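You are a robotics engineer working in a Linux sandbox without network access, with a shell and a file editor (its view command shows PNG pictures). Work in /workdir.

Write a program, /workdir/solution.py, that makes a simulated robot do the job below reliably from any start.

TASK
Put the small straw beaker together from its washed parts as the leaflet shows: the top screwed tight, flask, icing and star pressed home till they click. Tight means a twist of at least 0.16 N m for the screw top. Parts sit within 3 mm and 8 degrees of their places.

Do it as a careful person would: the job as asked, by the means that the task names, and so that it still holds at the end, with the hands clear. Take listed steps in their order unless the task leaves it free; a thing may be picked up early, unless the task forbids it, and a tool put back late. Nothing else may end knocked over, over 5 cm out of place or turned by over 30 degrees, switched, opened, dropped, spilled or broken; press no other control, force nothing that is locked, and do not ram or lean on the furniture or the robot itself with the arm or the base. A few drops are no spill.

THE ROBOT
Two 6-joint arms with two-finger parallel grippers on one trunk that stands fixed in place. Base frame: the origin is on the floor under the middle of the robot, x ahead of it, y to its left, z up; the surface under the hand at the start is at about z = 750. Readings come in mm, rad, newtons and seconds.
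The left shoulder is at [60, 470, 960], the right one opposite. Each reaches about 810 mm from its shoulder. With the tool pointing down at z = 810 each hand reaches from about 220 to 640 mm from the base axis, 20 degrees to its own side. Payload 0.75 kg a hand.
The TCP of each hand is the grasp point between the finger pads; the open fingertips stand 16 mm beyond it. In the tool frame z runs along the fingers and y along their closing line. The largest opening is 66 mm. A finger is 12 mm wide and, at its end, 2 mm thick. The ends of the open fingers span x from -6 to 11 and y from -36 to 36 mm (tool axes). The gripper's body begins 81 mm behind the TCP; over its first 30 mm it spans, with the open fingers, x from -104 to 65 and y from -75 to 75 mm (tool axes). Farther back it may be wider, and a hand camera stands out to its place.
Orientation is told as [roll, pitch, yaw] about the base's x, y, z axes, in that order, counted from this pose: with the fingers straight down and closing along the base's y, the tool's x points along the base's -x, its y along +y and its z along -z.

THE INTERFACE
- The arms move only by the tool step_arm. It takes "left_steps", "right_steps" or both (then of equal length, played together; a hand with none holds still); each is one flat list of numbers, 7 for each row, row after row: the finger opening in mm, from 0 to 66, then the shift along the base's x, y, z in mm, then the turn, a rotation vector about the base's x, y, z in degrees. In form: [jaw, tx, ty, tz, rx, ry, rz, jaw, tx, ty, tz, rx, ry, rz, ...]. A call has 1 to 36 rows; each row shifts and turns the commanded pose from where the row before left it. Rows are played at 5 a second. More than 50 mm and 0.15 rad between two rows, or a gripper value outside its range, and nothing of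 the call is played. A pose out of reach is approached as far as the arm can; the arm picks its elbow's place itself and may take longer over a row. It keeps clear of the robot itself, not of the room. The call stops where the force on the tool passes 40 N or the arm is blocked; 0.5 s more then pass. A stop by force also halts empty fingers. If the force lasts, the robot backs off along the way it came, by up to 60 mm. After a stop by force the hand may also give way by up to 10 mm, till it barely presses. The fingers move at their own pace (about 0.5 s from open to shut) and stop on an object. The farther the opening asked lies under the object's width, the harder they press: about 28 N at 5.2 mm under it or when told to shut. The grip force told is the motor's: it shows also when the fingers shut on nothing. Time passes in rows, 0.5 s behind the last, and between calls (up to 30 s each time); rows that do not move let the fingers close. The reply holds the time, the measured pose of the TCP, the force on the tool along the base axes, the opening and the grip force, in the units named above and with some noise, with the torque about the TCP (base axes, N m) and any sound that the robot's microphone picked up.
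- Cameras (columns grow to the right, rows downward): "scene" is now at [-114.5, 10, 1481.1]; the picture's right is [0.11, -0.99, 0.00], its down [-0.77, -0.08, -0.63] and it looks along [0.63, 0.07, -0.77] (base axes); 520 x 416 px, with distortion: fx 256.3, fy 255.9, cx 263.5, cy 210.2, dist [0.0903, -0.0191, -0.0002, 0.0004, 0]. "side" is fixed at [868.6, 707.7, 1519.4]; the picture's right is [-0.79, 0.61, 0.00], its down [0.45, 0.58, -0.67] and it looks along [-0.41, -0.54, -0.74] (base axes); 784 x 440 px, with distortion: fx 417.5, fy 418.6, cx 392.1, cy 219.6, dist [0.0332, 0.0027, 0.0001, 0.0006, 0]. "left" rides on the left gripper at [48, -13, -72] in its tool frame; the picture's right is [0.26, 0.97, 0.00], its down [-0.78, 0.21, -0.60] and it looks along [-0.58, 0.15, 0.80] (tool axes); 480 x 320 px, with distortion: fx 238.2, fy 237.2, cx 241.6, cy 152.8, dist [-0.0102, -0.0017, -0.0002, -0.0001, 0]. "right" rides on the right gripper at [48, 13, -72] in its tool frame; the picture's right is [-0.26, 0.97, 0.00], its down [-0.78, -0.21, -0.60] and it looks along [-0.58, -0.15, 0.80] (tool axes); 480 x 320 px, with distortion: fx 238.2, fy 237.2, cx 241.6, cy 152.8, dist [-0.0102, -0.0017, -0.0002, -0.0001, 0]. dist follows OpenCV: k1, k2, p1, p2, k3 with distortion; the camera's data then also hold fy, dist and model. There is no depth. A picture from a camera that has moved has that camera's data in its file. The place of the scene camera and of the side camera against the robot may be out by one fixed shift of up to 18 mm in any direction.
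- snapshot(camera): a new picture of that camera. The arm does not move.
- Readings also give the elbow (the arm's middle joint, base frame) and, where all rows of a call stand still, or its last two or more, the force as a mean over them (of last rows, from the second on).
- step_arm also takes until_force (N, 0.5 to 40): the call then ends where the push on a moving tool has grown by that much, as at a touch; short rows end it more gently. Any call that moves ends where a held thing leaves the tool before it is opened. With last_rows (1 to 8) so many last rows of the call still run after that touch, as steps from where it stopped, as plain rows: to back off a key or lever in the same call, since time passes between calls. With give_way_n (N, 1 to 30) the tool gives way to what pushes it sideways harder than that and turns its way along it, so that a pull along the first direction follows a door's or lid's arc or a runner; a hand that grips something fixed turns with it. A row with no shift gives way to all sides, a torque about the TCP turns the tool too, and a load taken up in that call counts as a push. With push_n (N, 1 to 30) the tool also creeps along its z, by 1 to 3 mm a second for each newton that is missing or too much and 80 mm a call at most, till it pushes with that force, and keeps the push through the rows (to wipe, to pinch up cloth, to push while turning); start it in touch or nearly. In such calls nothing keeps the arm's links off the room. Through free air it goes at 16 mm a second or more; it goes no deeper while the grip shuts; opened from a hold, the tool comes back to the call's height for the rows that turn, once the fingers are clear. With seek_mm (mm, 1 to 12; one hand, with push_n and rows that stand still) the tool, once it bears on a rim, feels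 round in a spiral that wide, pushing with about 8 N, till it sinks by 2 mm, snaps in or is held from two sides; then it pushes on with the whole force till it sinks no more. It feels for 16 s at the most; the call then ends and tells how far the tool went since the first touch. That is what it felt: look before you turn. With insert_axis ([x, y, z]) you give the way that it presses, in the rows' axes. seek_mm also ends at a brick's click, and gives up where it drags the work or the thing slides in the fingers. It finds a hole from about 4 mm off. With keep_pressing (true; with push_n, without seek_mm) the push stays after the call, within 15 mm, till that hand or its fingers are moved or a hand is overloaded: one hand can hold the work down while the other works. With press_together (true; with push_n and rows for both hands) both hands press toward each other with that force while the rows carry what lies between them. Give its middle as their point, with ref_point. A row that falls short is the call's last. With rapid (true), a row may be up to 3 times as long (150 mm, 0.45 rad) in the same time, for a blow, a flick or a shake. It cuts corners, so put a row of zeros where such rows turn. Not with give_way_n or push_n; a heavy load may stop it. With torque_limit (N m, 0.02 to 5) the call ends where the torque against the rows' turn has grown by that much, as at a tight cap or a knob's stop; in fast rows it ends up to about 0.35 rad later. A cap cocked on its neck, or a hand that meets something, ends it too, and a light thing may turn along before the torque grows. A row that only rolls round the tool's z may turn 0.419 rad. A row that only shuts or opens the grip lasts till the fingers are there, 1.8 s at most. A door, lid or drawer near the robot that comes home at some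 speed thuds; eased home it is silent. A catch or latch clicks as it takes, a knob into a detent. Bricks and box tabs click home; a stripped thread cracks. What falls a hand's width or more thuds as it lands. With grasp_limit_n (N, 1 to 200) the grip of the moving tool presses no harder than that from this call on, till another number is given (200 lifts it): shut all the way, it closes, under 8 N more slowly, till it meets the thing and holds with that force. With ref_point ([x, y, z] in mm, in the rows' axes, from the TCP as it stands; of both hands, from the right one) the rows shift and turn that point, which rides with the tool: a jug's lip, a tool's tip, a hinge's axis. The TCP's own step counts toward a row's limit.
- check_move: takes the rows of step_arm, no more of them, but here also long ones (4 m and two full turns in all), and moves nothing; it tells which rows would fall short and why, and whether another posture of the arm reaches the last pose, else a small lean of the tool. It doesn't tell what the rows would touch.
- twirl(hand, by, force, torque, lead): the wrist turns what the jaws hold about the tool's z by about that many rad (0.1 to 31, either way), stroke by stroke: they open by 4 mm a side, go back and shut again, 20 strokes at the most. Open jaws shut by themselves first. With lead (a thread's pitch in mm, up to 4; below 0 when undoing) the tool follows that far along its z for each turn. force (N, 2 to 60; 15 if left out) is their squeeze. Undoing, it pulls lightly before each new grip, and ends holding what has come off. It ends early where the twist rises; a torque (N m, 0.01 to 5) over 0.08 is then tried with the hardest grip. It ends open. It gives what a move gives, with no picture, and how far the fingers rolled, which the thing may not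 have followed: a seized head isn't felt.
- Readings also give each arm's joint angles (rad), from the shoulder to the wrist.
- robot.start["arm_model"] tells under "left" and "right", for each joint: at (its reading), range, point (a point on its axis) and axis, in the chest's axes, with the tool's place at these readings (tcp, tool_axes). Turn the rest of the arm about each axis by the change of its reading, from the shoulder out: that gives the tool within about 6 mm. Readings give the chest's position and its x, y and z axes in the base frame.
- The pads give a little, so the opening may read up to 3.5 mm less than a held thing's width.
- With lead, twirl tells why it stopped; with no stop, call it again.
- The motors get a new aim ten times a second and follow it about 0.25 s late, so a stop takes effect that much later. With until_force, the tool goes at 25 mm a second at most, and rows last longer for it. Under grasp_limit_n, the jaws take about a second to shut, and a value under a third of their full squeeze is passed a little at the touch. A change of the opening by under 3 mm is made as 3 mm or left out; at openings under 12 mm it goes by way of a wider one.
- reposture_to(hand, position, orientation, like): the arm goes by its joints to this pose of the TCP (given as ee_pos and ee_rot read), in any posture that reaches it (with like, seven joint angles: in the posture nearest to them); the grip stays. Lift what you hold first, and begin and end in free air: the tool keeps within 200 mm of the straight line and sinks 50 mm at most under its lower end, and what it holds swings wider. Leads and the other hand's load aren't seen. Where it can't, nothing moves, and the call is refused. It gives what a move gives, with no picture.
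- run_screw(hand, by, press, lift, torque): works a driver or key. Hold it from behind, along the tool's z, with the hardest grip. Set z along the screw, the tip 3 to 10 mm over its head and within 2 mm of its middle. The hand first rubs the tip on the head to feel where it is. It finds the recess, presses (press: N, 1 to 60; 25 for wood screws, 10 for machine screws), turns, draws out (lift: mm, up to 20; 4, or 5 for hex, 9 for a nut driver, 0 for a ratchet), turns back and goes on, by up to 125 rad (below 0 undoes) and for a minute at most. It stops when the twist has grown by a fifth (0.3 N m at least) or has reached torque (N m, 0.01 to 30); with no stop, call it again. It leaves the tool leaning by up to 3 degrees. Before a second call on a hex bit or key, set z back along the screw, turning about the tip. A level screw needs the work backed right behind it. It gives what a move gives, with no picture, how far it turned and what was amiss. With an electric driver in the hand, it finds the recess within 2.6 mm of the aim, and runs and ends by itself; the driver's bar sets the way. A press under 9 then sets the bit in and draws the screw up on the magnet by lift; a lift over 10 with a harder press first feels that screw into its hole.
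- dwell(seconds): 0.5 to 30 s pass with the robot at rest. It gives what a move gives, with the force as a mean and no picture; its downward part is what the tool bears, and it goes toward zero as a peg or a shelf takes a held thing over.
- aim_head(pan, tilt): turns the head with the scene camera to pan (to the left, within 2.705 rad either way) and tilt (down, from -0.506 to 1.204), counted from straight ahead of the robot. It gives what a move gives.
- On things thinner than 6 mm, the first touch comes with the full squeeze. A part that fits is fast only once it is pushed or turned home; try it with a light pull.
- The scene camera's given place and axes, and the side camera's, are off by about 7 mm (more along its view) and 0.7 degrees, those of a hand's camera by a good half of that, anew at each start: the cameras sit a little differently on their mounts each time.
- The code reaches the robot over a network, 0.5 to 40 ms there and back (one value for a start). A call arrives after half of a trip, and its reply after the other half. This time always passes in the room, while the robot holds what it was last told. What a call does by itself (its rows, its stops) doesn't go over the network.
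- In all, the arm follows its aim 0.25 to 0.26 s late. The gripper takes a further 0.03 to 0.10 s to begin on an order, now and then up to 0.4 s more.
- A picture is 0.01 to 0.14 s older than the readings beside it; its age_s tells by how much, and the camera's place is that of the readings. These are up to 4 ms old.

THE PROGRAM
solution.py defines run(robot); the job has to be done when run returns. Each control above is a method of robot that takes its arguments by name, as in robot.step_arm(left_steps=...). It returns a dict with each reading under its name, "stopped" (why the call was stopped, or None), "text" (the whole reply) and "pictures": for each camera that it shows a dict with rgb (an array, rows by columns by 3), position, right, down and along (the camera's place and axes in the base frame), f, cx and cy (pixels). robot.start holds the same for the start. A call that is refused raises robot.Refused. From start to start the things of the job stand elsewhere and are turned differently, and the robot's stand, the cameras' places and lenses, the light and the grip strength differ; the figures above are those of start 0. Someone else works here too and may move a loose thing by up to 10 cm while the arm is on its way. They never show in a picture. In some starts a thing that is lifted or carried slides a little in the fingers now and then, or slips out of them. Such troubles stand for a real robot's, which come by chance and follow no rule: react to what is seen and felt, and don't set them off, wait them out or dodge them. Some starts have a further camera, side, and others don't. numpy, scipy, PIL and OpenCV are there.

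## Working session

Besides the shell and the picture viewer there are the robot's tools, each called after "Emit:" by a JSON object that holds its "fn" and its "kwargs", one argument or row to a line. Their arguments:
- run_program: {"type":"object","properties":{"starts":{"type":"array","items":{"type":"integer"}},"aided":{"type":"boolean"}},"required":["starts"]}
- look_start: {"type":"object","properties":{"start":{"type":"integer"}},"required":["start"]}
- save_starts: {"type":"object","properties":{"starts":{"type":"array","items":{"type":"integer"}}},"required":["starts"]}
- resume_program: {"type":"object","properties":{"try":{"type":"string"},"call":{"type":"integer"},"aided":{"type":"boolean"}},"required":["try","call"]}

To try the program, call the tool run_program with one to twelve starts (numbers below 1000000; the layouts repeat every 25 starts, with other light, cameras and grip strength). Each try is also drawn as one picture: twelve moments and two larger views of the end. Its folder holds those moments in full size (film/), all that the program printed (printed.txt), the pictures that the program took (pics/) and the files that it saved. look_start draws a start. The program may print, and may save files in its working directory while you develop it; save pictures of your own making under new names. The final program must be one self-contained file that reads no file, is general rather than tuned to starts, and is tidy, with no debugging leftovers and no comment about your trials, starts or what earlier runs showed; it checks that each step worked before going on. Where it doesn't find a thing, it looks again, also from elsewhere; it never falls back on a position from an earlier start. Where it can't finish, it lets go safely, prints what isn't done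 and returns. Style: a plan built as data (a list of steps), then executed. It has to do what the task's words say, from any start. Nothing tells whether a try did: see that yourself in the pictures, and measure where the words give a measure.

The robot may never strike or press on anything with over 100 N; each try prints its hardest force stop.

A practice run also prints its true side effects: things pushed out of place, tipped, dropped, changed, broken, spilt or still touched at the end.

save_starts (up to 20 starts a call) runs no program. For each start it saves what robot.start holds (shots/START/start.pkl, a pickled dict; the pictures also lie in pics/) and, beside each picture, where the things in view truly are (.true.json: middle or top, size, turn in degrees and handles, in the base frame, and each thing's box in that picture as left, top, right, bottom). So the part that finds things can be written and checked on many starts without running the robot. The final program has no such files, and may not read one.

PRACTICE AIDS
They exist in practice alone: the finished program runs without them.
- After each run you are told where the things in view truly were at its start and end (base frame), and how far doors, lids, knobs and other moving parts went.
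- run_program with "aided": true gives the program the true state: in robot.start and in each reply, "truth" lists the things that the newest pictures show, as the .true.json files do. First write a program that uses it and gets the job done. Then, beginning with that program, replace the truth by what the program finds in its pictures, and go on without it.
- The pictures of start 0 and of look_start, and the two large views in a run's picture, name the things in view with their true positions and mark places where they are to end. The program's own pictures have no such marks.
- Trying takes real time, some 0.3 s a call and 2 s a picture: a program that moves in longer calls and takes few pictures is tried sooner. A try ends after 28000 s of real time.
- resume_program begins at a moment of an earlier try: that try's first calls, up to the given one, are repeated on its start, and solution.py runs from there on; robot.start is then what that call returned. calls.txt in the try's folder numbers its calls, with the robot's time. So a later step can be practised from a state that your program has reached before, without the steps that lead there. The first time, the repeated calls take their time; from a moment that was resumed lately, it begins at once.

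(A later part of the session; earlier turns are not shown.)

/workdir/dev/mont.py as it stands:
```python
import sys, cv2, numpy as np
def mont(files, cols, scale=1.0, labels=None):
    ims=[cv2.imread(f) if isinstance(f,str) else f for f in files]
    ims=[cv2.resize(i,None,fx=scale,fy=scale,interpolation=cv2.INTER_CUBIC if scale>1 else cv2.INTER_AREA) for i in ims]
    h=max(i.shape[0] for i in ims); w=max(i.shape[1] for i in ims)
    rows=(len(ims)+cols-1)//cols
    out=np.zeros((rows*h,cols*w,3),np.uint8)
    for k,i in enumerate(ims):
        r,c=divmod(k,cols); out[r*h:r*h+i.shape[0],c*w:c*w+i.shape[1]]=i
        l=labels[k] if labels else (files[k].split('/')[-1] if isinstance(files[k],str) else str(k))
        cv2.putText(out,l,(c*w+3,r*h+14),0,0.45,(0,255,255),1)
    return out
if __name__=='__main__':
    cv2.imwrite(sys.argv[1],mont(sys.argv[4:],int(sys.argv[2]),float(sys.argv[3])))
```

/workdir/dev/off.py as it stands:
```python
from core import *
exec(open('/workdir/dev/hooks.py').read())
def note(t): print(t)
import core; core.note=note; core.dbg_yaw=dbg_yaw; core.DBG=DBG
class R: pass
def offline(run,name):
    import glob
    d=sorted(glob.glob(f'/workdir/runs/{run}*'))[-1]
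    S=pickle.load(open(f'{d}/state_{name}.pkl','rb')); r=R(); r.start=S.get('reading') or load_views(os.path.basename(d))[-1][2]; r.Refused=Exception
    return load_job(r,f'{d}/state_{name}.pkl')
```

Emit:
{"fn": "run_program", "kwargs": {
  "starts": [555,556,557,559,562,564,566,568,569,571,573,574]
}}

```text
start 555: the program ran to its end; ended at 1523 s after 1197 calls; force stops 0; side effects: sip board tipped; sip board is still touched; picture: runs/077_start555/film.png
truly, at the start (base frame, mm): striped boot middle [364.0, 74.0, 767.0], turned 17.0 degrees; grip band middle [452.0, 308.0, 766.0], turned 83.0 degrees; handle collar middle [614.0, -266.0, 782.0], turned 17.0 degrees; fruit sieve middle [475.0, 515.0, 801.0], turned 44.0 degrees; seal ring middle [513.0, -4.0, 774.0], turned -91.0 degrees; straw middle [594.0, -196.0, 828.0], turned -91.0 degrees; carrying loop middle [511.0, -98.0, 774.0], turned -91.0 degrees; small flask middle [484.0, 195.0, 776.0], turned -148.0 degrees; screw top middle [470.0, 81.0, 770.0], turned -76.0 degrees; icing dome middle [379.0, 397.0, 759.0], turned -166.0 degrees; small star cap middle [613.0, -120.0, 765.0], turned -89.0 degrees; drying board middle [551.0, -100.0, 791.0], turned -91.0 degrees
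truly, at the end (base frame, mm): striped boot middle [305.0, -35.0, 768.0], turned 2.0 degrees; grip band middle [305.0, -36.0, 801.0], turned 86.0 degrees; handle collar middle [306.0, -35.0, 837.0], turned -31.0 degrees; fruit sieve middle [305.0, -36.0, 845.0], turned -27.0 degrees; seal ring middle [304.0, -35.0, 894.0], turned -96.0 degrees; straw middle [305.0, -35.0, 875.0], turned -131.0 degrees; carrying loop middle [266.0, -14.0, 921.0], turned 11.0 degrees; small flask middle [305.0, -35.0, 822.0], turned 39.0 degrees; screw top middle [305.0, -35.0, 892.0], turned -172.0 degrees; icing dome middle [379.0, 397.0, 759.0], turned -166.0 degrees; small star cap middle [225.0, 22.0, 757.0], turned -67.0 degrees; drying board middle [258.0, 44.0, 880.0], turned 43.0 degrees
loop: the right arm was stopped: stopped in row 4 (right hand): the held thing left the tool; the commanded pose is now the measured one
loop: no hand can take the loop to its place
loop: the beaker is not seen standing
loop: the beaker is not seen standing
loop: the beaker is not seen standing
loop: the loop is nowhere to be seen
loop: the beaker has been moved
Not done: fitting the loop, fitting the icing, fitting the star, lining up the collar, lining up the loop

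start 556: the program ran to its end; ended at 1541 s after 1405 calls; force stops 0; side effects: none; picture: runs/077_start556/film.png
truly, at the start (base frame, mm): striped boot middle [339.0, 48.0, 767.0], turned -44.0 degrees; grip band middle [530.0, 343.0, 766.0], turned 63.0 degrees; handle collar middle [433.0, -223.0, 782.0], turned -92.0 degrees; fruit sieve middle [682.0, 515.0, 801.0], turned 5.0 degrees; seal ring middle [510.0, -45.0, 774.0], turned -90.0 degrees; straw middle [595.0, -235.0, 828.0], turned -90.0 degrees; carrying loop middle [510.0, -139.0, 774.0], turned -90.0 degrees; small flask middle [554.0, 69.0, 776.0], turned 163.0 degrees; screw top middle [459.0, 239.0, 770.0], turned -102.0 degrees; icing dome middle [438.0, 446.0, 759.0], turned -104.0 degrees; small star cap middle [686.0, -168.0, 757.0], turned 22.0 degrees; drying board middle [550.0, -140.0, 791.0], turned -90.0 degrees
truly, at the end (base frame, mm): striped boot middle [288.0, -5.0, 767.0], turned -38.0 degrees; grip band middle [288.0, -6.0, 801.0], turned 15.0 degrees; handle collar middle [288.0, -5.0, 837.0], turned 180.0 degrees; fruit sieve middle [288.0, -5.0, 845.0], turned -71.0 degrees; seal ring middle [288.0, -4.0, 894.0], turned -110.0 degrees; straw middle [288.0, -5.0, 876.0], turned -50.0 degrees; carrying loop middle [264.0, -4.0, 903.0], turned 177.0 degrees; small flask middle [288.0, -5.0, 822.0], turned 62.0 degrees; screw top middle [288.0, -5.0, 893.0], turned -112.0 degrees; icing dome middle [288.0, -5.0, 915.0], turned -61.0 degrees; small star cap middle [288.0, -5.0, 953.0], turned 179.0 degrees
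The beaker is put together.

start 557: the program ran to its end; ended at 1548 s after 1370 calls; force stops 0; side effects: none; picture: runs/077_start557/film.png
truly, at the start (base frame, mm): striped boot middle [628.0, 430.0, 767.0], turned 60.0 degrees; grip band middle [509.0, 353.0, 766.0], turned 103.0 degrees; handle collar middle [613.0, -332.0, 782.0], turned -164.0 degrees; fruit sieve middle [563.0, 592.0, 801.0], turned 83.0 degrees; seal ring middle [477.0, -12.0, 774.0], turned -96.0 degrees; straw middle [542.0, -210.0, 828.0], turned -96.0 degrees; carrying loop middle [467.0, -106.0, 774.0], turned -96.0 degrees; small flask middle [576.0, 200.0, 776.0], turned -98.0 degrees; screw top middle [479.0, 167.0, 770.0], turned -29.0 degrees; icing dome middle [282.0, 216.0, 759.0], turned -171.0 degrees; small star cap middle [513.0, -109.0, 765.0], turned 79.0 degrees; drying board middle [507.0, -111.0, 791.0], turned -96.0 degrees
truly, at the end (base frame, mm): striped boot middle [306.0, -6.0, 767.0], turned 2.0 degrees; grip band middle [307.0, -5.0, 801.0], turned 67.0 degrees; handle collar middle [305.0, -6.0, 837.0], turned -173.0 degrees; fruit sieve middle [306.0, -5.0, 845.0], turned 5.0 degrees; seal ring middle [306.0, -5.0, 894.0], turned -73.0 degrees; straw middle [305.0, -6.0, 876.0], turned -78.0 degrees; carrying loop middle [282.0, -8.0, 903.0], turned -174.0 degrees; small flask middle [306.0, -6.0, 822.0], turned 47.0 degrees; screw top middle [306.0, -6.0, 893.0], turned -47.0 degrees; icing dome middle [306.0, -6.0, 915.0], turned 65.0 degrees; small star cap middle [306.0, -6.0, 953.0], turned -174.0 degrees
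The beaker is put together.

start 559: the program ran to its end; ended at 1511 s after 1354 calls; force stops 0; side effects: none; picture: runs/077_start559/film.png
truly, at the start (base frame, mm): striped boot middle [538.0, 272.0, 767.0], turned -27.0 degrees; grip band middle [375.0, 195.0, 766.0], turned 146.0 degrees; handle collar middle [426.0, -120.0, 782.0], turned 103.0 degrees; fruit sieve middle [406.0, 327.0, 801.0], turned -154.0 degrees; seal ring middle [520.0, -99.0, 774.0], turned -82.0 degrees; straw middle [631.0, -275.0, 828.0], turned -82.0 degrees; carrying loop middle [533.0, -192.0, 774.0], turned -82.0 degrees; small flask middle [412.0, 59.0, 776.0], turned -92.0 degrees; screw top middle [490.0, 581.0, 770.0], turned 0.0 degrees; icing dome middle [572.0, 502.0, 759.0], turned -126.0 degrees; small star cap middle [584.0, -317.0, 765.0], turned 84.0 degrees; drying board middle [573.0, -188.0, 791.0], turned -82.0 degrees
truly, at the end (base frame, mm): striped boot middle [302.0, 1.0, 767.0], turned -73.0 degrees; grip band middle [301.0, 2.0, 801.0], turned -179.0 degrees; handle collar middle [302.0, 1.0, 837.0], turned -4.0 degrees; fruit sieve middle [302.0, 2.0, 845.0], turned 98.0 degrees; seal ring middle [302.0, 2.0, 894.0], turned -61.0 degrees; straw middle [301.0, 1.0, 875.0], turned -40.0 degrees; carrying loop middle [279.0, 5.0, 903.0], turned 172.0 degrees; small flask middle [302.0, 1.0, 822.0], turned -72.0 degrees; screw top middle [302.0, 1.0, 892.0], turned -154.0 degrees; icing dome middle [302.0, 1.0, 914.0], turned 169.0 degrees; small star cap middle [302.0, 1.0, 953.0], turned 173.0 degrees
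sieve: the left arm was stopped: stopped in row 7 (left hand): the held thing left the tool; the commanded pose is now the measured one
loop: the right arm was stopped: stopped in row 3 (right hand): the held thing left the tool; the commanded pose is now the measured one
The beaker is put together.

start 562: the program ran to its end; ended at 1577 s after 1297 calls; force stops 0; side effects: none; picture: runs/077_start562/film.png
truly, at the start (base frame, mm): striped boot middle [444.0, 330.0, 767.0], turned 147.0 degrees; grip band middle [372.0, 208.0, 766.0], turned -107.0 degrees; handle collar middle [578.0, -312.0, 782.0], turned 148.0 degrees; fruit sieve middle [406.0, 464.0, 801.0], turned 13.0 degrees; seal ring middle [349.0, -169.0, 774.0], turned -72.0 degrees; straw middle [490.0, -323.0, 828.0], turned -72.0 degrees; carrying loop middle [379.0, -258.0, 774.0], turned -72.0 degrees; small flask middle [521.0, 190.0, 776.0], turned -101.0 degrees; screw top middle [375.0, 23.0, 770.0], turned 158.0 degrees; icing dome middle [569.0, 390.0, 759.0], turned -164.0 degrees; small star cap middle [440.0, -365.0, 765.0], turned -76.0 degrees; drying board middle [417.0, -247.0, 791.0], turned -72.0 degrees; leaflet middle [702.0, 121.0, 883.0], turned -88.0 degrees
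truly, at the end (base frame, mm): striped boot middle [302.0, -59.0, 767.0], turned 165.0 degrees; grip band middle [302.0, -57.0, 801.0], turned -58.0 degrees; handle collar middle [303.0, -59.0, 837.0], turned -172.0 degrees; fruit sieve middle [302.0, -58.0, 845.0], turned 6.0 degrees; seal ring middle [302.0, -58.0, 894.0], turned -53.0 degrees; straw middle [302.0, -58.0, 876.0], turned -45.0 degrees; carrying loop middle [279.0, -60.0, 903.0], turned -174.0 degrees; small flask middle [302.0, -58.0, 822.0], turned 53.0 degrees; screw top middle [302.0, -58.0, 893.0], turned 157.0 degrees; icing dome middle [302.0, -58.0, 915.0], turned -179.0 degrees; small star cap middle [302.0, -58.0, 953.0], turned -179.0 degrees; drying board middle [413.0, -246.0, 791.0], turned -70.0 degrees
loop: the star is not seen on the beaker
loop: the star is not seen on the beaker
loop: the star is not seen on the beaker
loop: the star is not seen on the beaker
loop: the star is not seen on the beaker
loop: the star is not seen on the beaker
The beaker is put together.

start 564: the program ran to its end; ended at 1331 s after 1210 calls; force stops 0; side effects: none; picture: runs/077_start564/film.png
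truly, at the start (base frame, mm): striped boot middle [370.0, 108.0, 767.0], turned -149.0 degrees; grip band middle [483.0, 199.0, 766.0], turned 21.0 degrees; handle collar middle [327.0, -213.0, 782.0], turned -43.0 degrees; fruit sieve middle [522.0, 104.0, 801.0], turned -6.0 degrees; seal ring middle [395.0, -59.0, 774.0], turned -79.0 degrees; straw middle [513.0, -230.0, 828.0], turned -79.0 degrees; carrying loop middle [412.0, -151.0, 774.0], turned -79.0 degrees; small flask middle [599.0, 264.0, 776.0], turned 120.0 degrees; screw top middle [361.0, 372.0, 770.0], turned -23.0 degrees; icing dome middle [356.0, 497.0, 759.0], turned -162.0 degrees; small star cap middle [512.0, -181.0, 765.0], turned -148.0 degrees; drying board middle [451.0, -145.0, 791.0], turned -79.0 degrees
truly, at the end (base frame, mm): striped boot middle [299.0, 23.0, 767.0], turned -162.0 degrees; grip band middle [300.0, 23.0, 801.0], turned 1.0 degrees; handle collar middle [299.0, 22.0, 837.0], turned -3.0 degrees; fruit sieve middle [300.0, 23.0, 845.0], turned -30.0 degrees; seal ring middle [299.0, 23.0, 894.0], turned -121.0 degrees; straw middle [299.0, 23.0, 875.0], turned -41.0 degrees; carrying loop middle [275.0, 24.0, 903.0], turned 177.0 degrees; small flask middle [299.0, 23.0, 822.0], turned 41.0 degrees; screw top middle [299.0, 23.0, 892.0], turned -121.0 degrees; icing dome middle [299.0, 23.0, 914.0], turned 101.0 degrees; small star cap middle [299.0, 23.0, 953.0], turned 178.0 degrees
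The beaker is put together.

start 566: the program ran to its end; ended at 1745 s after 1387 calls; force stops 0; side effects: none; picture: runs/077_start566/film.png
truly, at the start (base frame, mm): striped boot middle [571.0, 98.0, 767.0], turned 156.0 degrees; grip band middle [396.0, 218.0, 766.0], turned 124.0 degrees; handle collar middle [365.0, 32.0, 782.0], turned 13.0 degrees; fruit sieve middle [508.0, 468.0, 801.0], turned -92.0 degrees; seal ring middle [424.0, -37.0, 774.0], turned -86.0 degrees; straw middle [521.0, -221.0, 828.0], turned -86.0 degrees; carrying loop middle [430.0, -131.0, 774.0], turned -86.0 degrees; small flask middle [538.0, 259.0, 776.0], turned -20.0 degrees; screw top middle [473.0, 371.0, 770.0], turned -11.0 degrees; icing dome middle [364.0, 382.0, 759.0], turned 135.0 degrees; small star cap middle [509.0, -331.0, 757.0], turned 45.0 degrees; drying board middle [470.0, -129.0, 791.0], turned -86.0 degrees; leaflet middle [735.0, 154.0, 883.0], turned -91.0 degrees
truly, at the end (base frame, mm): striped boot middle [295.0, -67.0, 767.0], turned 132.0 degrees; grip band middle [295.0, -67.0, 801.0], turned 152.0 degrees; handle collar middle [295.0, -68.0, 837.0], turned -176.0 degrees; fruit sieve middle [294.0, -67.0, 845.0], turned -136.0 degrees; seal ring middle [294.0, -67.0, 894.0], turned -72.0 degrees; straw middle [294.0, -67.0, 875.0], turned -51.0 degrees; carrying loop middle [270.0, -68.0, 903.0], turned -176.0 degrees; small flask middle [295.0, -67.0, 822.0], turned 157.0 degrees; screw top middle [295.0, -67.0, 892.0], turned -50.0 degrees; icing dome middle [295.0, -67.0, 914.0], turned -175.0 degrees; small star cap middle [295.0, -67.0, 953.0], turned -175.0 degrees
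collar: the right arm was stopped: stopped in row 15 (right hand): the held thing left the tool; the commanded pose is now the measured one
The beaker is put together.

start 568: the program ran to its end; ended at 1339 s after 1181 calls; force stops 0; side effects: none; picture: runs/077_start568/film.png
truly, at the start (base frame, mm): striped boot middle [550.0, 150.0, 767.0], turned -148.0 degrees; grip band middle [574.0, 259.0, 766.0], turned -124.0 degrees; handle collar middle [692.0, -207.0, 782.0], turned 17.0 degrees; fruit sieve middle [472.0, 297.0, 801.0], turned -13.0 degrees; seal ring middle [513.0, -37.0, 774.0], turned -92.0 degrees; straw middle [591.0, -230.0, 828.0], turned -92.0 degrees; carrying loop middle [510.0, -131.0, 774.0], turned -92.0 degrees; small flask middle [357.0, 366.0, 776.0], turned -154.0 degrees; screw top middle [362.0, 213.0, 770.0], turned -85.0 degrees; icing dome middle [644.0, 398.0, 759.0], turned 39.0 degrees; small star cap middle [326.0, -118.0, 757.0], turned -37.0 degrees; drying board middle [549.0, -133.0, 791.0], turned -92.0 degrees
truly, at the end (base frame, mm): striped boot middle [299.0, -9.0, 767.0], turned -162.0 degrees; grip band middle [300.0, -10.0, 801.0], turned -164.0 degrees; handle collar middle [300.0, -9.0, 837.0], turned -1.0 degrees; fruit sieve middle [299.0, -9.0, 845.0], turned -54.0 degrees; seal ring middle [300.0, -9.0, 894.0], turned -72.0 degrees; straw middle [299.0, -9.0, 876.0], turned -60.0 degrees; carrying loop middle [276.0, -9.0, 903.0], turned -179.0 degrees; small flask middle [299.0, -9.0, 822.0], turned 62.0 degrees; screw top middle [299.0, -9.0, 893.0], turned -107.0 degrees; icing dome middle [299.0, -9.0, 915.0], turned -16.0 degrees; small star cap middle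 [299.0, -9.0, 953.0], turned 178.0 degrees
The beaker is put together.

start 569: the program ran to its end; ended at 1649 s after 1465 calls; force stops 0; side effects: none; picture: runs/077_start569/film.png
truly, at the start (base frame, mm): striped boot middle [551.0, 355.0, 767.0], turned 6.0 degrees; grip band middle [375.0, 473.0, 766.0], turned -66.0 degrees; handle collar middle [424.0, -319.0, 782.0], turned -102.0 degrees; fruit sieve middle [529.0, 174.0, 801.0], turned 1.0 degrees; seal ring middle [522.0, -101.0, 774.0], turned -90.0 degrees; straw middle [607.0, -291.0, 828.0], turned -90.0 degrees; carrying loop middle [522.0, -195.0, 774.0], turned -90.0 degrees; small flask middle [363.0, 265.0, 776.0], turned 177.0 degrees; screw top middle [668.0, 405.0, 770.0], turned -94.0 degrees; icing dome middle [534.0, 501.0, 759.0], turned 103.0 degrees; small star cap middle [447.0, -30.0, 757.0], turned -91.0 degrees; leaflet middle [759.0, 107.0, 883.0], turned -87.0 degrees; drying board middle [562.0, -196.0, 791.0], turned -90.0 degrees
truly, at the end (base frame, mm): striped boot middle [295.0, -14.0, 767.0], turned -51.0 degrees; grip band middle [295.0, -15.0, 801.0], turned -50.0 degrees; handle collar middle [296.0, -14.0, 837.0], turned 168.0 degrees; fruit sieve middle [295.0, -14.0, 845.0], turned -22.0 degrees; seal ring middle [296.0, -14.0, 894.0], turned -74.0 degrees; straw middle [295.0, -14.0, 876.0], turned -57.0 degrees; carrying loop middle [272.0, -9.0, 903.0], turned 169.0 degrees; small flask middle [295.0, -14.0, 822.0], turned 62.0 degrees; screw top middle [295.0, -14.0, 893.0], turned -140.0 degrees; icing dome middle [295.0, -14.0, 915.0], turned 34.0 degrees; small star cap middle [295.0, -14.0, 953.0], turned -12.0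 degrees
seal: the right arm was stopped: stopped in row 3 (right hand): the held thing left the tool; the commanded pose is now the measured one
star: the star is not seen in its place
The beaker is put together.

start 571: the program ran to its end; ended at 1430 s after 1277 calls; force stops 0; side effects: none; picture: runs/077_start571/film.png
truly, at the start (base frame, mm): striped boot middle [505.0, 480.0, 767.0], turned -2.0 degrees; grip band middle [496.0, 651.0, 766.0], turned -87.0 degrees; handle collar middle [399.0, 28.0, 782.0], turned -176.0 degrees; fruit sieve middle [490.0, 98.0, 801.0], turned 93.0 degrees; seal ring middle [520.0, -15.0, 774.0], turned -90.0 degrees; straw middle [605.0, -205.0, 828.0], turned -90.0 degrees; carrying loop middle [520.0, -109.0, 774.0], turned -90.0 degrees; small flask middle [363.0, 218.0, 776.0], turned -50.0 degrees; screw top middle [515.0, 208.0, 770.0], turned -115.0 degrees; icing dome middle [390.0, 466.0, 759.0], turned 41.0 degrees; small star cap middle [416.0, -148.0, 757.0], turned -18.0 degrees; leaflet middle [731.0, 258.0, 883.0], turned -98.0 degrees
truly, at the end (base frame, mm): striped boot middle [297.0, -58.0, 767.0], turned -36.0 degrees; grip band middle [298.0, -58.0, 801.0], turned -154.0 degrees; handle collar middle [297.0, -58.0, 837.0], turned -177.0 degrees; fruit sieve middle [297.0, -58.0, 845.0], turned 72.0 degrees; seal ring middle [297.0, -58.0, 894.0], turned -131.0 degrees; straw middle [297.0, -58.0, 875.0], turned -51.0 degrees; carrying loop middle [274.0, -59.0, 903.0], turned -178.0 degrees; small flask middle [297.0, -58.0, 822.0], turned 61.0 degrees; screw top middle [297.0, -58.0, 893.0], turned -165.0 degrees; icing dome middle [297.0, -58.0, 915.0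], turned -107.0 degrees; small star cap middle [297.0, -58.0, 953.0], turned 179.0 degrees
The beaker is put together.

start 573: the program ran to its end; ended at 1419 s after 1275 calls; force stops 0; side effects: none; picture: runs/077_start573/film.png
truly, at the start (base frame, mm): striped boot middle [371.0, 220.0, 767.0], turned -90.0 degrees; grip band middle [399.0, 383.0, 766.0], turned -94.0 degrees; handle collar middle [521.0, 54.0, 782.0], turned -162.0 degrees; fruit sieve middle [540.0, 454.0, 801.0], turned -48.0 degrees; seal ring middle [500.0, -52.0, 774.0], turned -97.0 degrees; straw middle [561.0, -251.0, 828.0], turned -97.0 degrees; carrying loop middle [488.0, -146.0, 774.0], turned -97.0 degrees; small flask middle [572.0, 339.0, 776.0], turned -43.0 degrees; screw top middle [541.0, 179.0, 770.0], turned -164.0 degrees; icing dome middle [336.0, 499.0, 759.0], turned -24.0 degrees; small star cap middle [671.0, -137.0, 757.0], turned -119.0 degrees; drying board middle [528.0, -152.0, 791.0], turned -97.0 degrees; leaflet middle [778.0, 209.0, 883.0], turned -94.0 degrees
truly, at the end (base frame, mm): striped boot middle [298.0, -12.0, 767.0], turned -73.0 degrees; grip band middle [297.0, -12.0, 801.0], turned -101.0 degrees; handle collar middle [298.0, -11.0, 837.0], turned 178.0 degrees; fruit sieve middle [298.0, -11.0, 845.0], turned -113.0 degrees; seal ring middle [297.0, -11.0, 894.0], turned -83.0 degrees; straw middle [297.0, -12.0, 876.0], turned -72.0 degrees; carrying loop middle [273.0, -11.0, 903.0], turned 179.0 degrees; small flask middle [298.0, -12.0, 822.0], turned 60.0 degrees; screw top middle [298.0, -12.0, 893.0], turned 152.0 degrees; icing dome middle [298.0, -12.0, 915.0], turned 20.0 degrees; small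 star cap middle [298.0, -12.0, 953.0], turned -180.0 degrees
seal: the right arm was stopped: stopped in row 3 (right hand): the held thing left the tool; the commanded pose is now the measured one
The beaker is put together.

start 574: the program ran to its end; ended at 1455 s after 1256 calls; force stops 0; side effects: none; picture: runs/077_start574/film.png
truly, at the start (base frame, mm): striped boot middle [419.0, 449.0, 767.0], turned -9.0 degrees; grip band middle [323.0, 624.0, 766.0], turned 109.0 degrees; handle collar middle [497.0, 115.0, 782.0], turned 175.0 degrees; fruit sieve middle [501.0, 578.0, 801.0], turned -45.0 degrees; seal ring middle [401.0, -10.0, 774.0], turned -120.0 degrees; straw middle [381.0, -217.0, 828.0], turned -120.0 degrees; carrying loop middle [355.0, -92.0, 774.0], turned -120.0 degrees; small flask middle [495.0, 336.0, 776.0], turned -27.0 degrees; screw top middle [475.0, 260.0, 770.0], turned -3.0 degrees; icing dome middle [419.0, 592.0, 759.0], turned 32.0 degrees; small star cap middle [502.0, -52.0, 765.0], turned -116.0 degrees; drying board middle [389.0, -113.0, 791.0], turned -120.0 degrees
truly, at the end (base frame, mm): striped boot middle [296.0, 35.0, 767.0], turned -26.0 degrees; grip band middle [295.0, 35.0, 801.0], turned 82.0 degrees; handle collar middle [295.0, 35.0, 837.0], turned -180.0 degrees; fruit sieve middle [296.0, 36.0, 845.0], turned -163.0 degrees; seal ring middle [295.0, 36.0, 894.0], turned -144.0 degrees; straw middle [295.0, 35.0, 876.0], turned -95.0 degrees; carrying loop middle [272.0, 36.0, 903.0], turned -180.0 degrees; small flask middle [296.0, 35.0, 822.0], turned 40.0 degrees; screw top middle [296.0, 35.0, 893.0], turned -26.0 degrees; icing dome middle [296.0,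 35.0, 915.0], turned -43.0 degrees; small star cap middle [296.0, 35.0, 953.0], turned 179.0 degrees; drying board middle [389.0, -113.0, 791.0], turned -120.0 degrees
The beaker is put together.
```

```bash
cd /workdir && cmp solution.py dev/bak/solution_077.py && cmp solution.py runs/077_start555/solution.py; ls runs/077_start555; cat runs/077_start555/printed.txt; ls runs/077_start555/pics | grep png | sort -n | tr '\n' ' '; cat dev/fin.py; head -3 runs/077_start555/calls.txt | cut -c1-200
```

```text
calls.txt
film
film.png
pics
printed.txt
solution.py
loop: the right arm was stopped: stopped in row 4 (right hand): the held thing left the tool; the commanded pose is now the measured one
loop: no hand can take the loop to its place
loop: the beaker is not seen standing
loop: the beaker is not seen standing
loop: the beaker is not seen standing
loop: the loop is nowhere to be seen
loop: the beaker has been moved
Not done: fitting the loop, fitting the icing, fitting the star, lining up the collar, lining up the loop
000_left.png 000_right.png 000_scene.png 000_side.png 005_left.png 008_left.png 010_left.png 012_left.png 015_left.png 017_left.png 020_right.png 022_right.png 025_right.png 027_right.png 030_right.png 032_right.png 035_left.png 055_left.png 058_left.png 078_left.png 082_left.png 104_left.png 112_right.png 115_right.png 116_left.png 167_left.png 168_right.png 171_right.png 174_right.png 176_left.png 197_left.png 205_right.png 208_right.png 209_left.png 233_left.png 234_right.png 236_right.png 254_right.png 264_left.png 266_left.png 267_right.png 295_right.png 296_left.png 299_left.png 315_left.png 324_right.png 326_right.png 327_left.png 386_left.png 387_right.png 389_right.png 390_right.png 426_right.png 465_right.png 473_left.png 475_left.png 476_right.png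 492_right.png 493_left.png 496_left.png 517_left.png 524_right.png 526_right.png 527_left.png 552_right.png 554_right.png 555_left.png 589_left.png 590_right.png 594_left.png 595_right.png 616_right.png 617_left.png 718_right.png 719_left.png 815_right.png 816_left.png 927_right.png 928_left.png 969_right.png 970_left.png 972_right.png 994_right.png 1001_left.png 1004_left.png 1005_right.png 1069_right.png 1070_left.png 1073_right.png 1093_right.png 1095_right.png 1099_right.png 1101_right.png 1104_right.png 1107_right.png 1109_right.png 1112_right.png 1139_right.png 1143_left.png 1146_left.png 1147_right.png 1149_left.png 1151_left.png 1161_left.png 1163_left.png 1164_right.png 1166_left.png 1168_left.png 1175_left.png 1178_left.png 1179_right.png 1181_left.png 1183_left.png 1188_right.png 1190_right.png 1192_right.png 1194_right.png 1196_left.png 1199_left.png 1201_left.png 1203_left.png 1205_left.png 1207_left.png 1209_right.png 1211_right.png 1213_right.png 1215_right.png 1217_right.png 1219_right.png 1221_left.png 1223_left.png 1225_left.png 1227_left.png 1229_left.png 1232_left.png 1234_right.png 1236_right.png 1238_right.png 1240_right.png 1242_right.png 1244_right.png 1248_right.png 1250_right.png from off import *
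import json
from PIL import Image
def final_views(run,names,cals=None,width=66):
    if cals is None:
        S,c0=load_state('072_start475','boot'); cals={h:Calibration(h) for h in HANDS}
        for h in HANDS: cals[h].told_mount=c0[h].told_mount
        for h in HANDS: calibrate_mount(final_views(run,['000_'+h],cals)[0][0])
    V=[]
    for n in names:
        h=n.split('_')[1]; P=json.load(open(f'/workdir/runs/{run}/pics/{n}.json')); P['rgb']=np.array(Image.open(f'/workdir/runs/{run}/pics/{n}.png').convert('RGB'))
        told=frame(P['position'],Rotation.from_matrix(np.column_stack([P['right'],P['down'],P['along']])).as_matrix()); tool=told@inverse(cals[h].told_mount)
        po={h:Posture(tool,joints_for(h,tool),width),OTHER[h]:Posture(forward(OTHER[h],PARKED[OTHER[h]])[0],PARKED[OTHER[h]],66)}
        V.append(View(h,P,po,cals))
    return V,cals
def names_of(run): return sorted([os.path.basename(f)[:-4] for f in glob.glob(f'/workdir/runs/{run}/pics/*.png') if f[-8:-4] in('left','ight')],key=lambda n:int(n.split('_')[0]))
1 26.4 s reposture_to
2 27.1 s reposture_to
3 30.1 s step_arm
```

View /workdir/runs/077_start555/film.png

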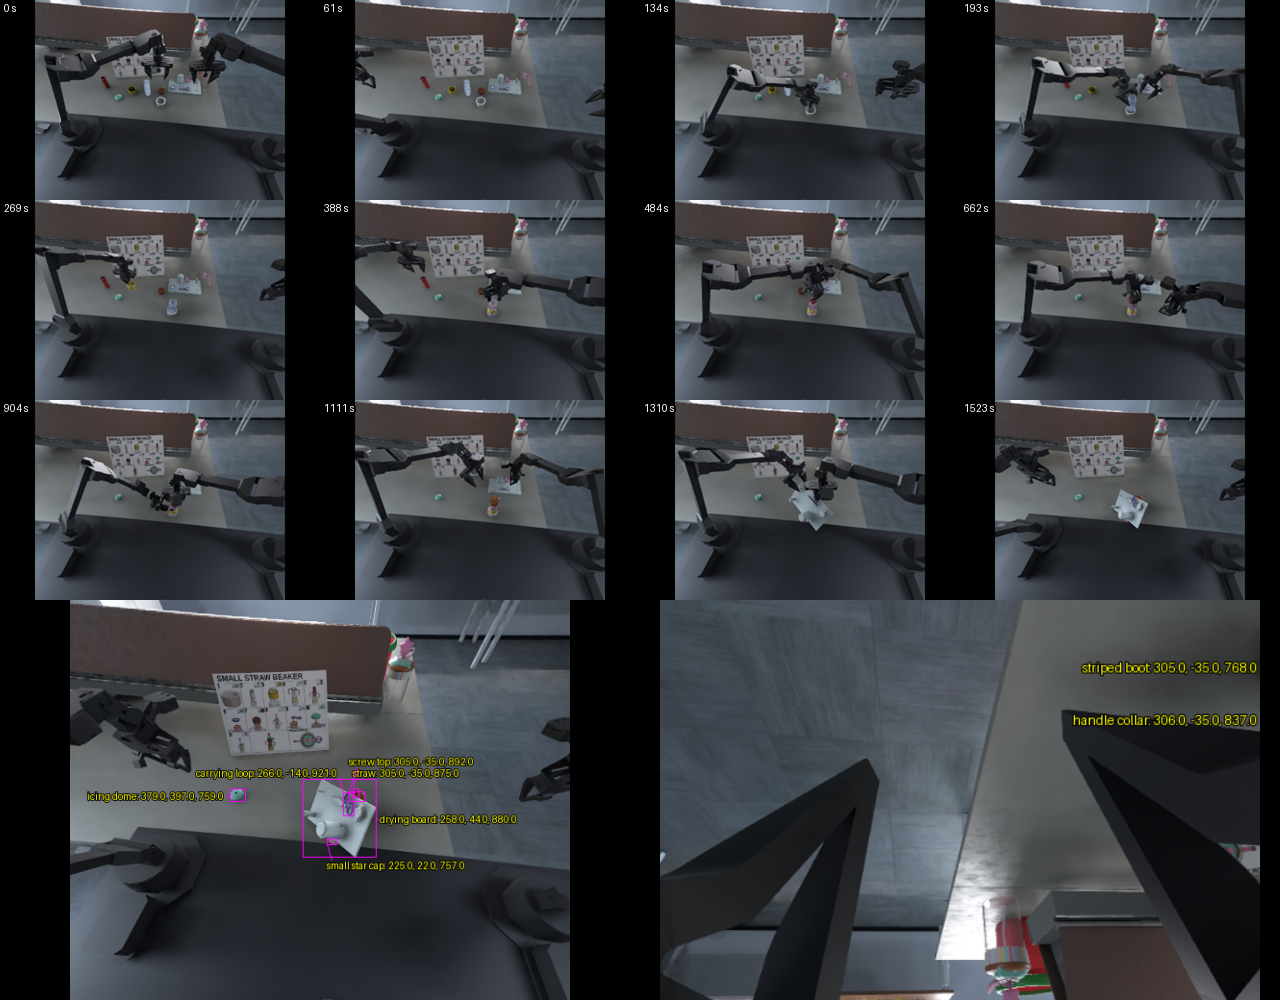

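```bash
cd /workdir && p=runs/077_start555/pics; python dev/mont.py view/a.png 3 1 $p/1073_right.png $p/1093_right.png $p/1095_right.png $p/1112_right.png $p/1139_right.png $p/1143_left.png; python - <<'EOF'
import glob,cv2,numpy as np
T=[]
for d in sorted(glob.glob('/workdir/runs/077_*'))[1:]:
    f=sorted(glob.glob(d+'/pics/*.png'),key=lambda f:int(f.split('/')[-1].split('_')[0]))[-1]
    im=cv2.imread(f); cv2.putText(im,d[-3:],(8,28),0,1,(0,255,255),2); T.append(cv2.resize(im,(420,280)))
T.append(T[0]*0)
cv2.imwrite('/workdir/view/b.png',np.vstack([np.hstack(T[k:k+4]) for k in (0,4,8)]))
EOF
```

```text
(no output)
```

View /workdir/view/a.png

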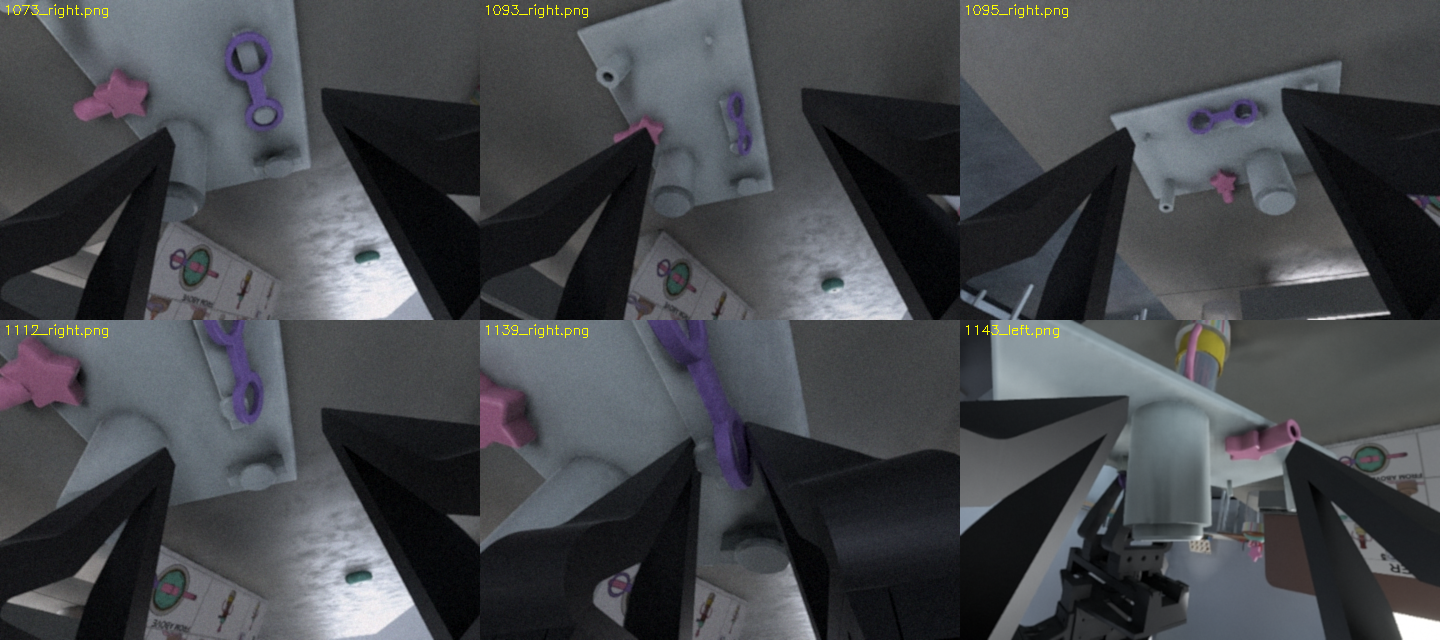

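View /workdir/view/b.png

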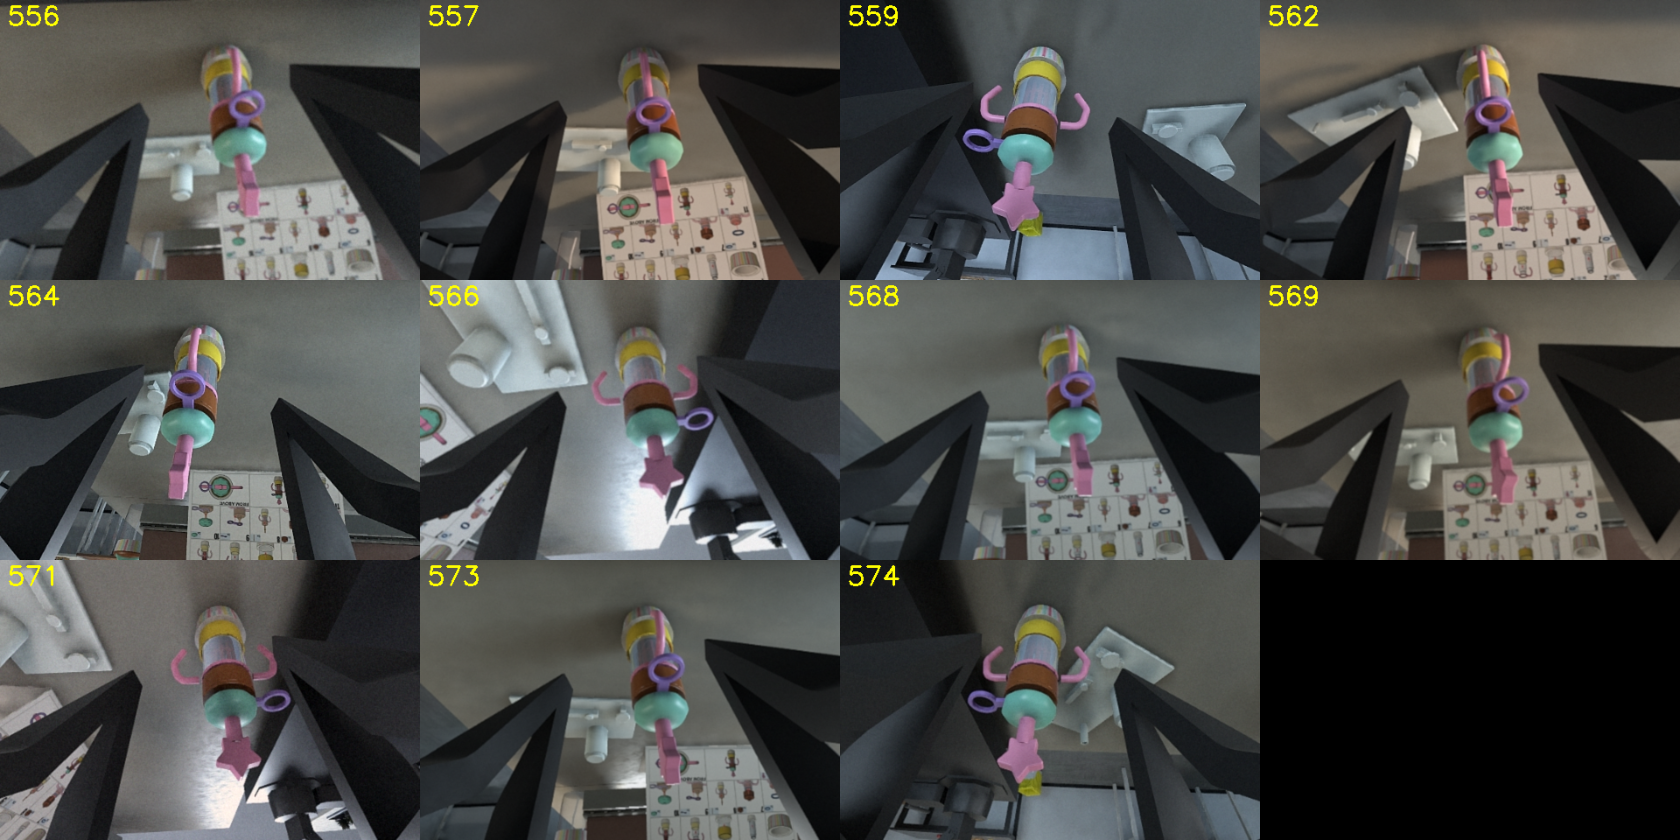

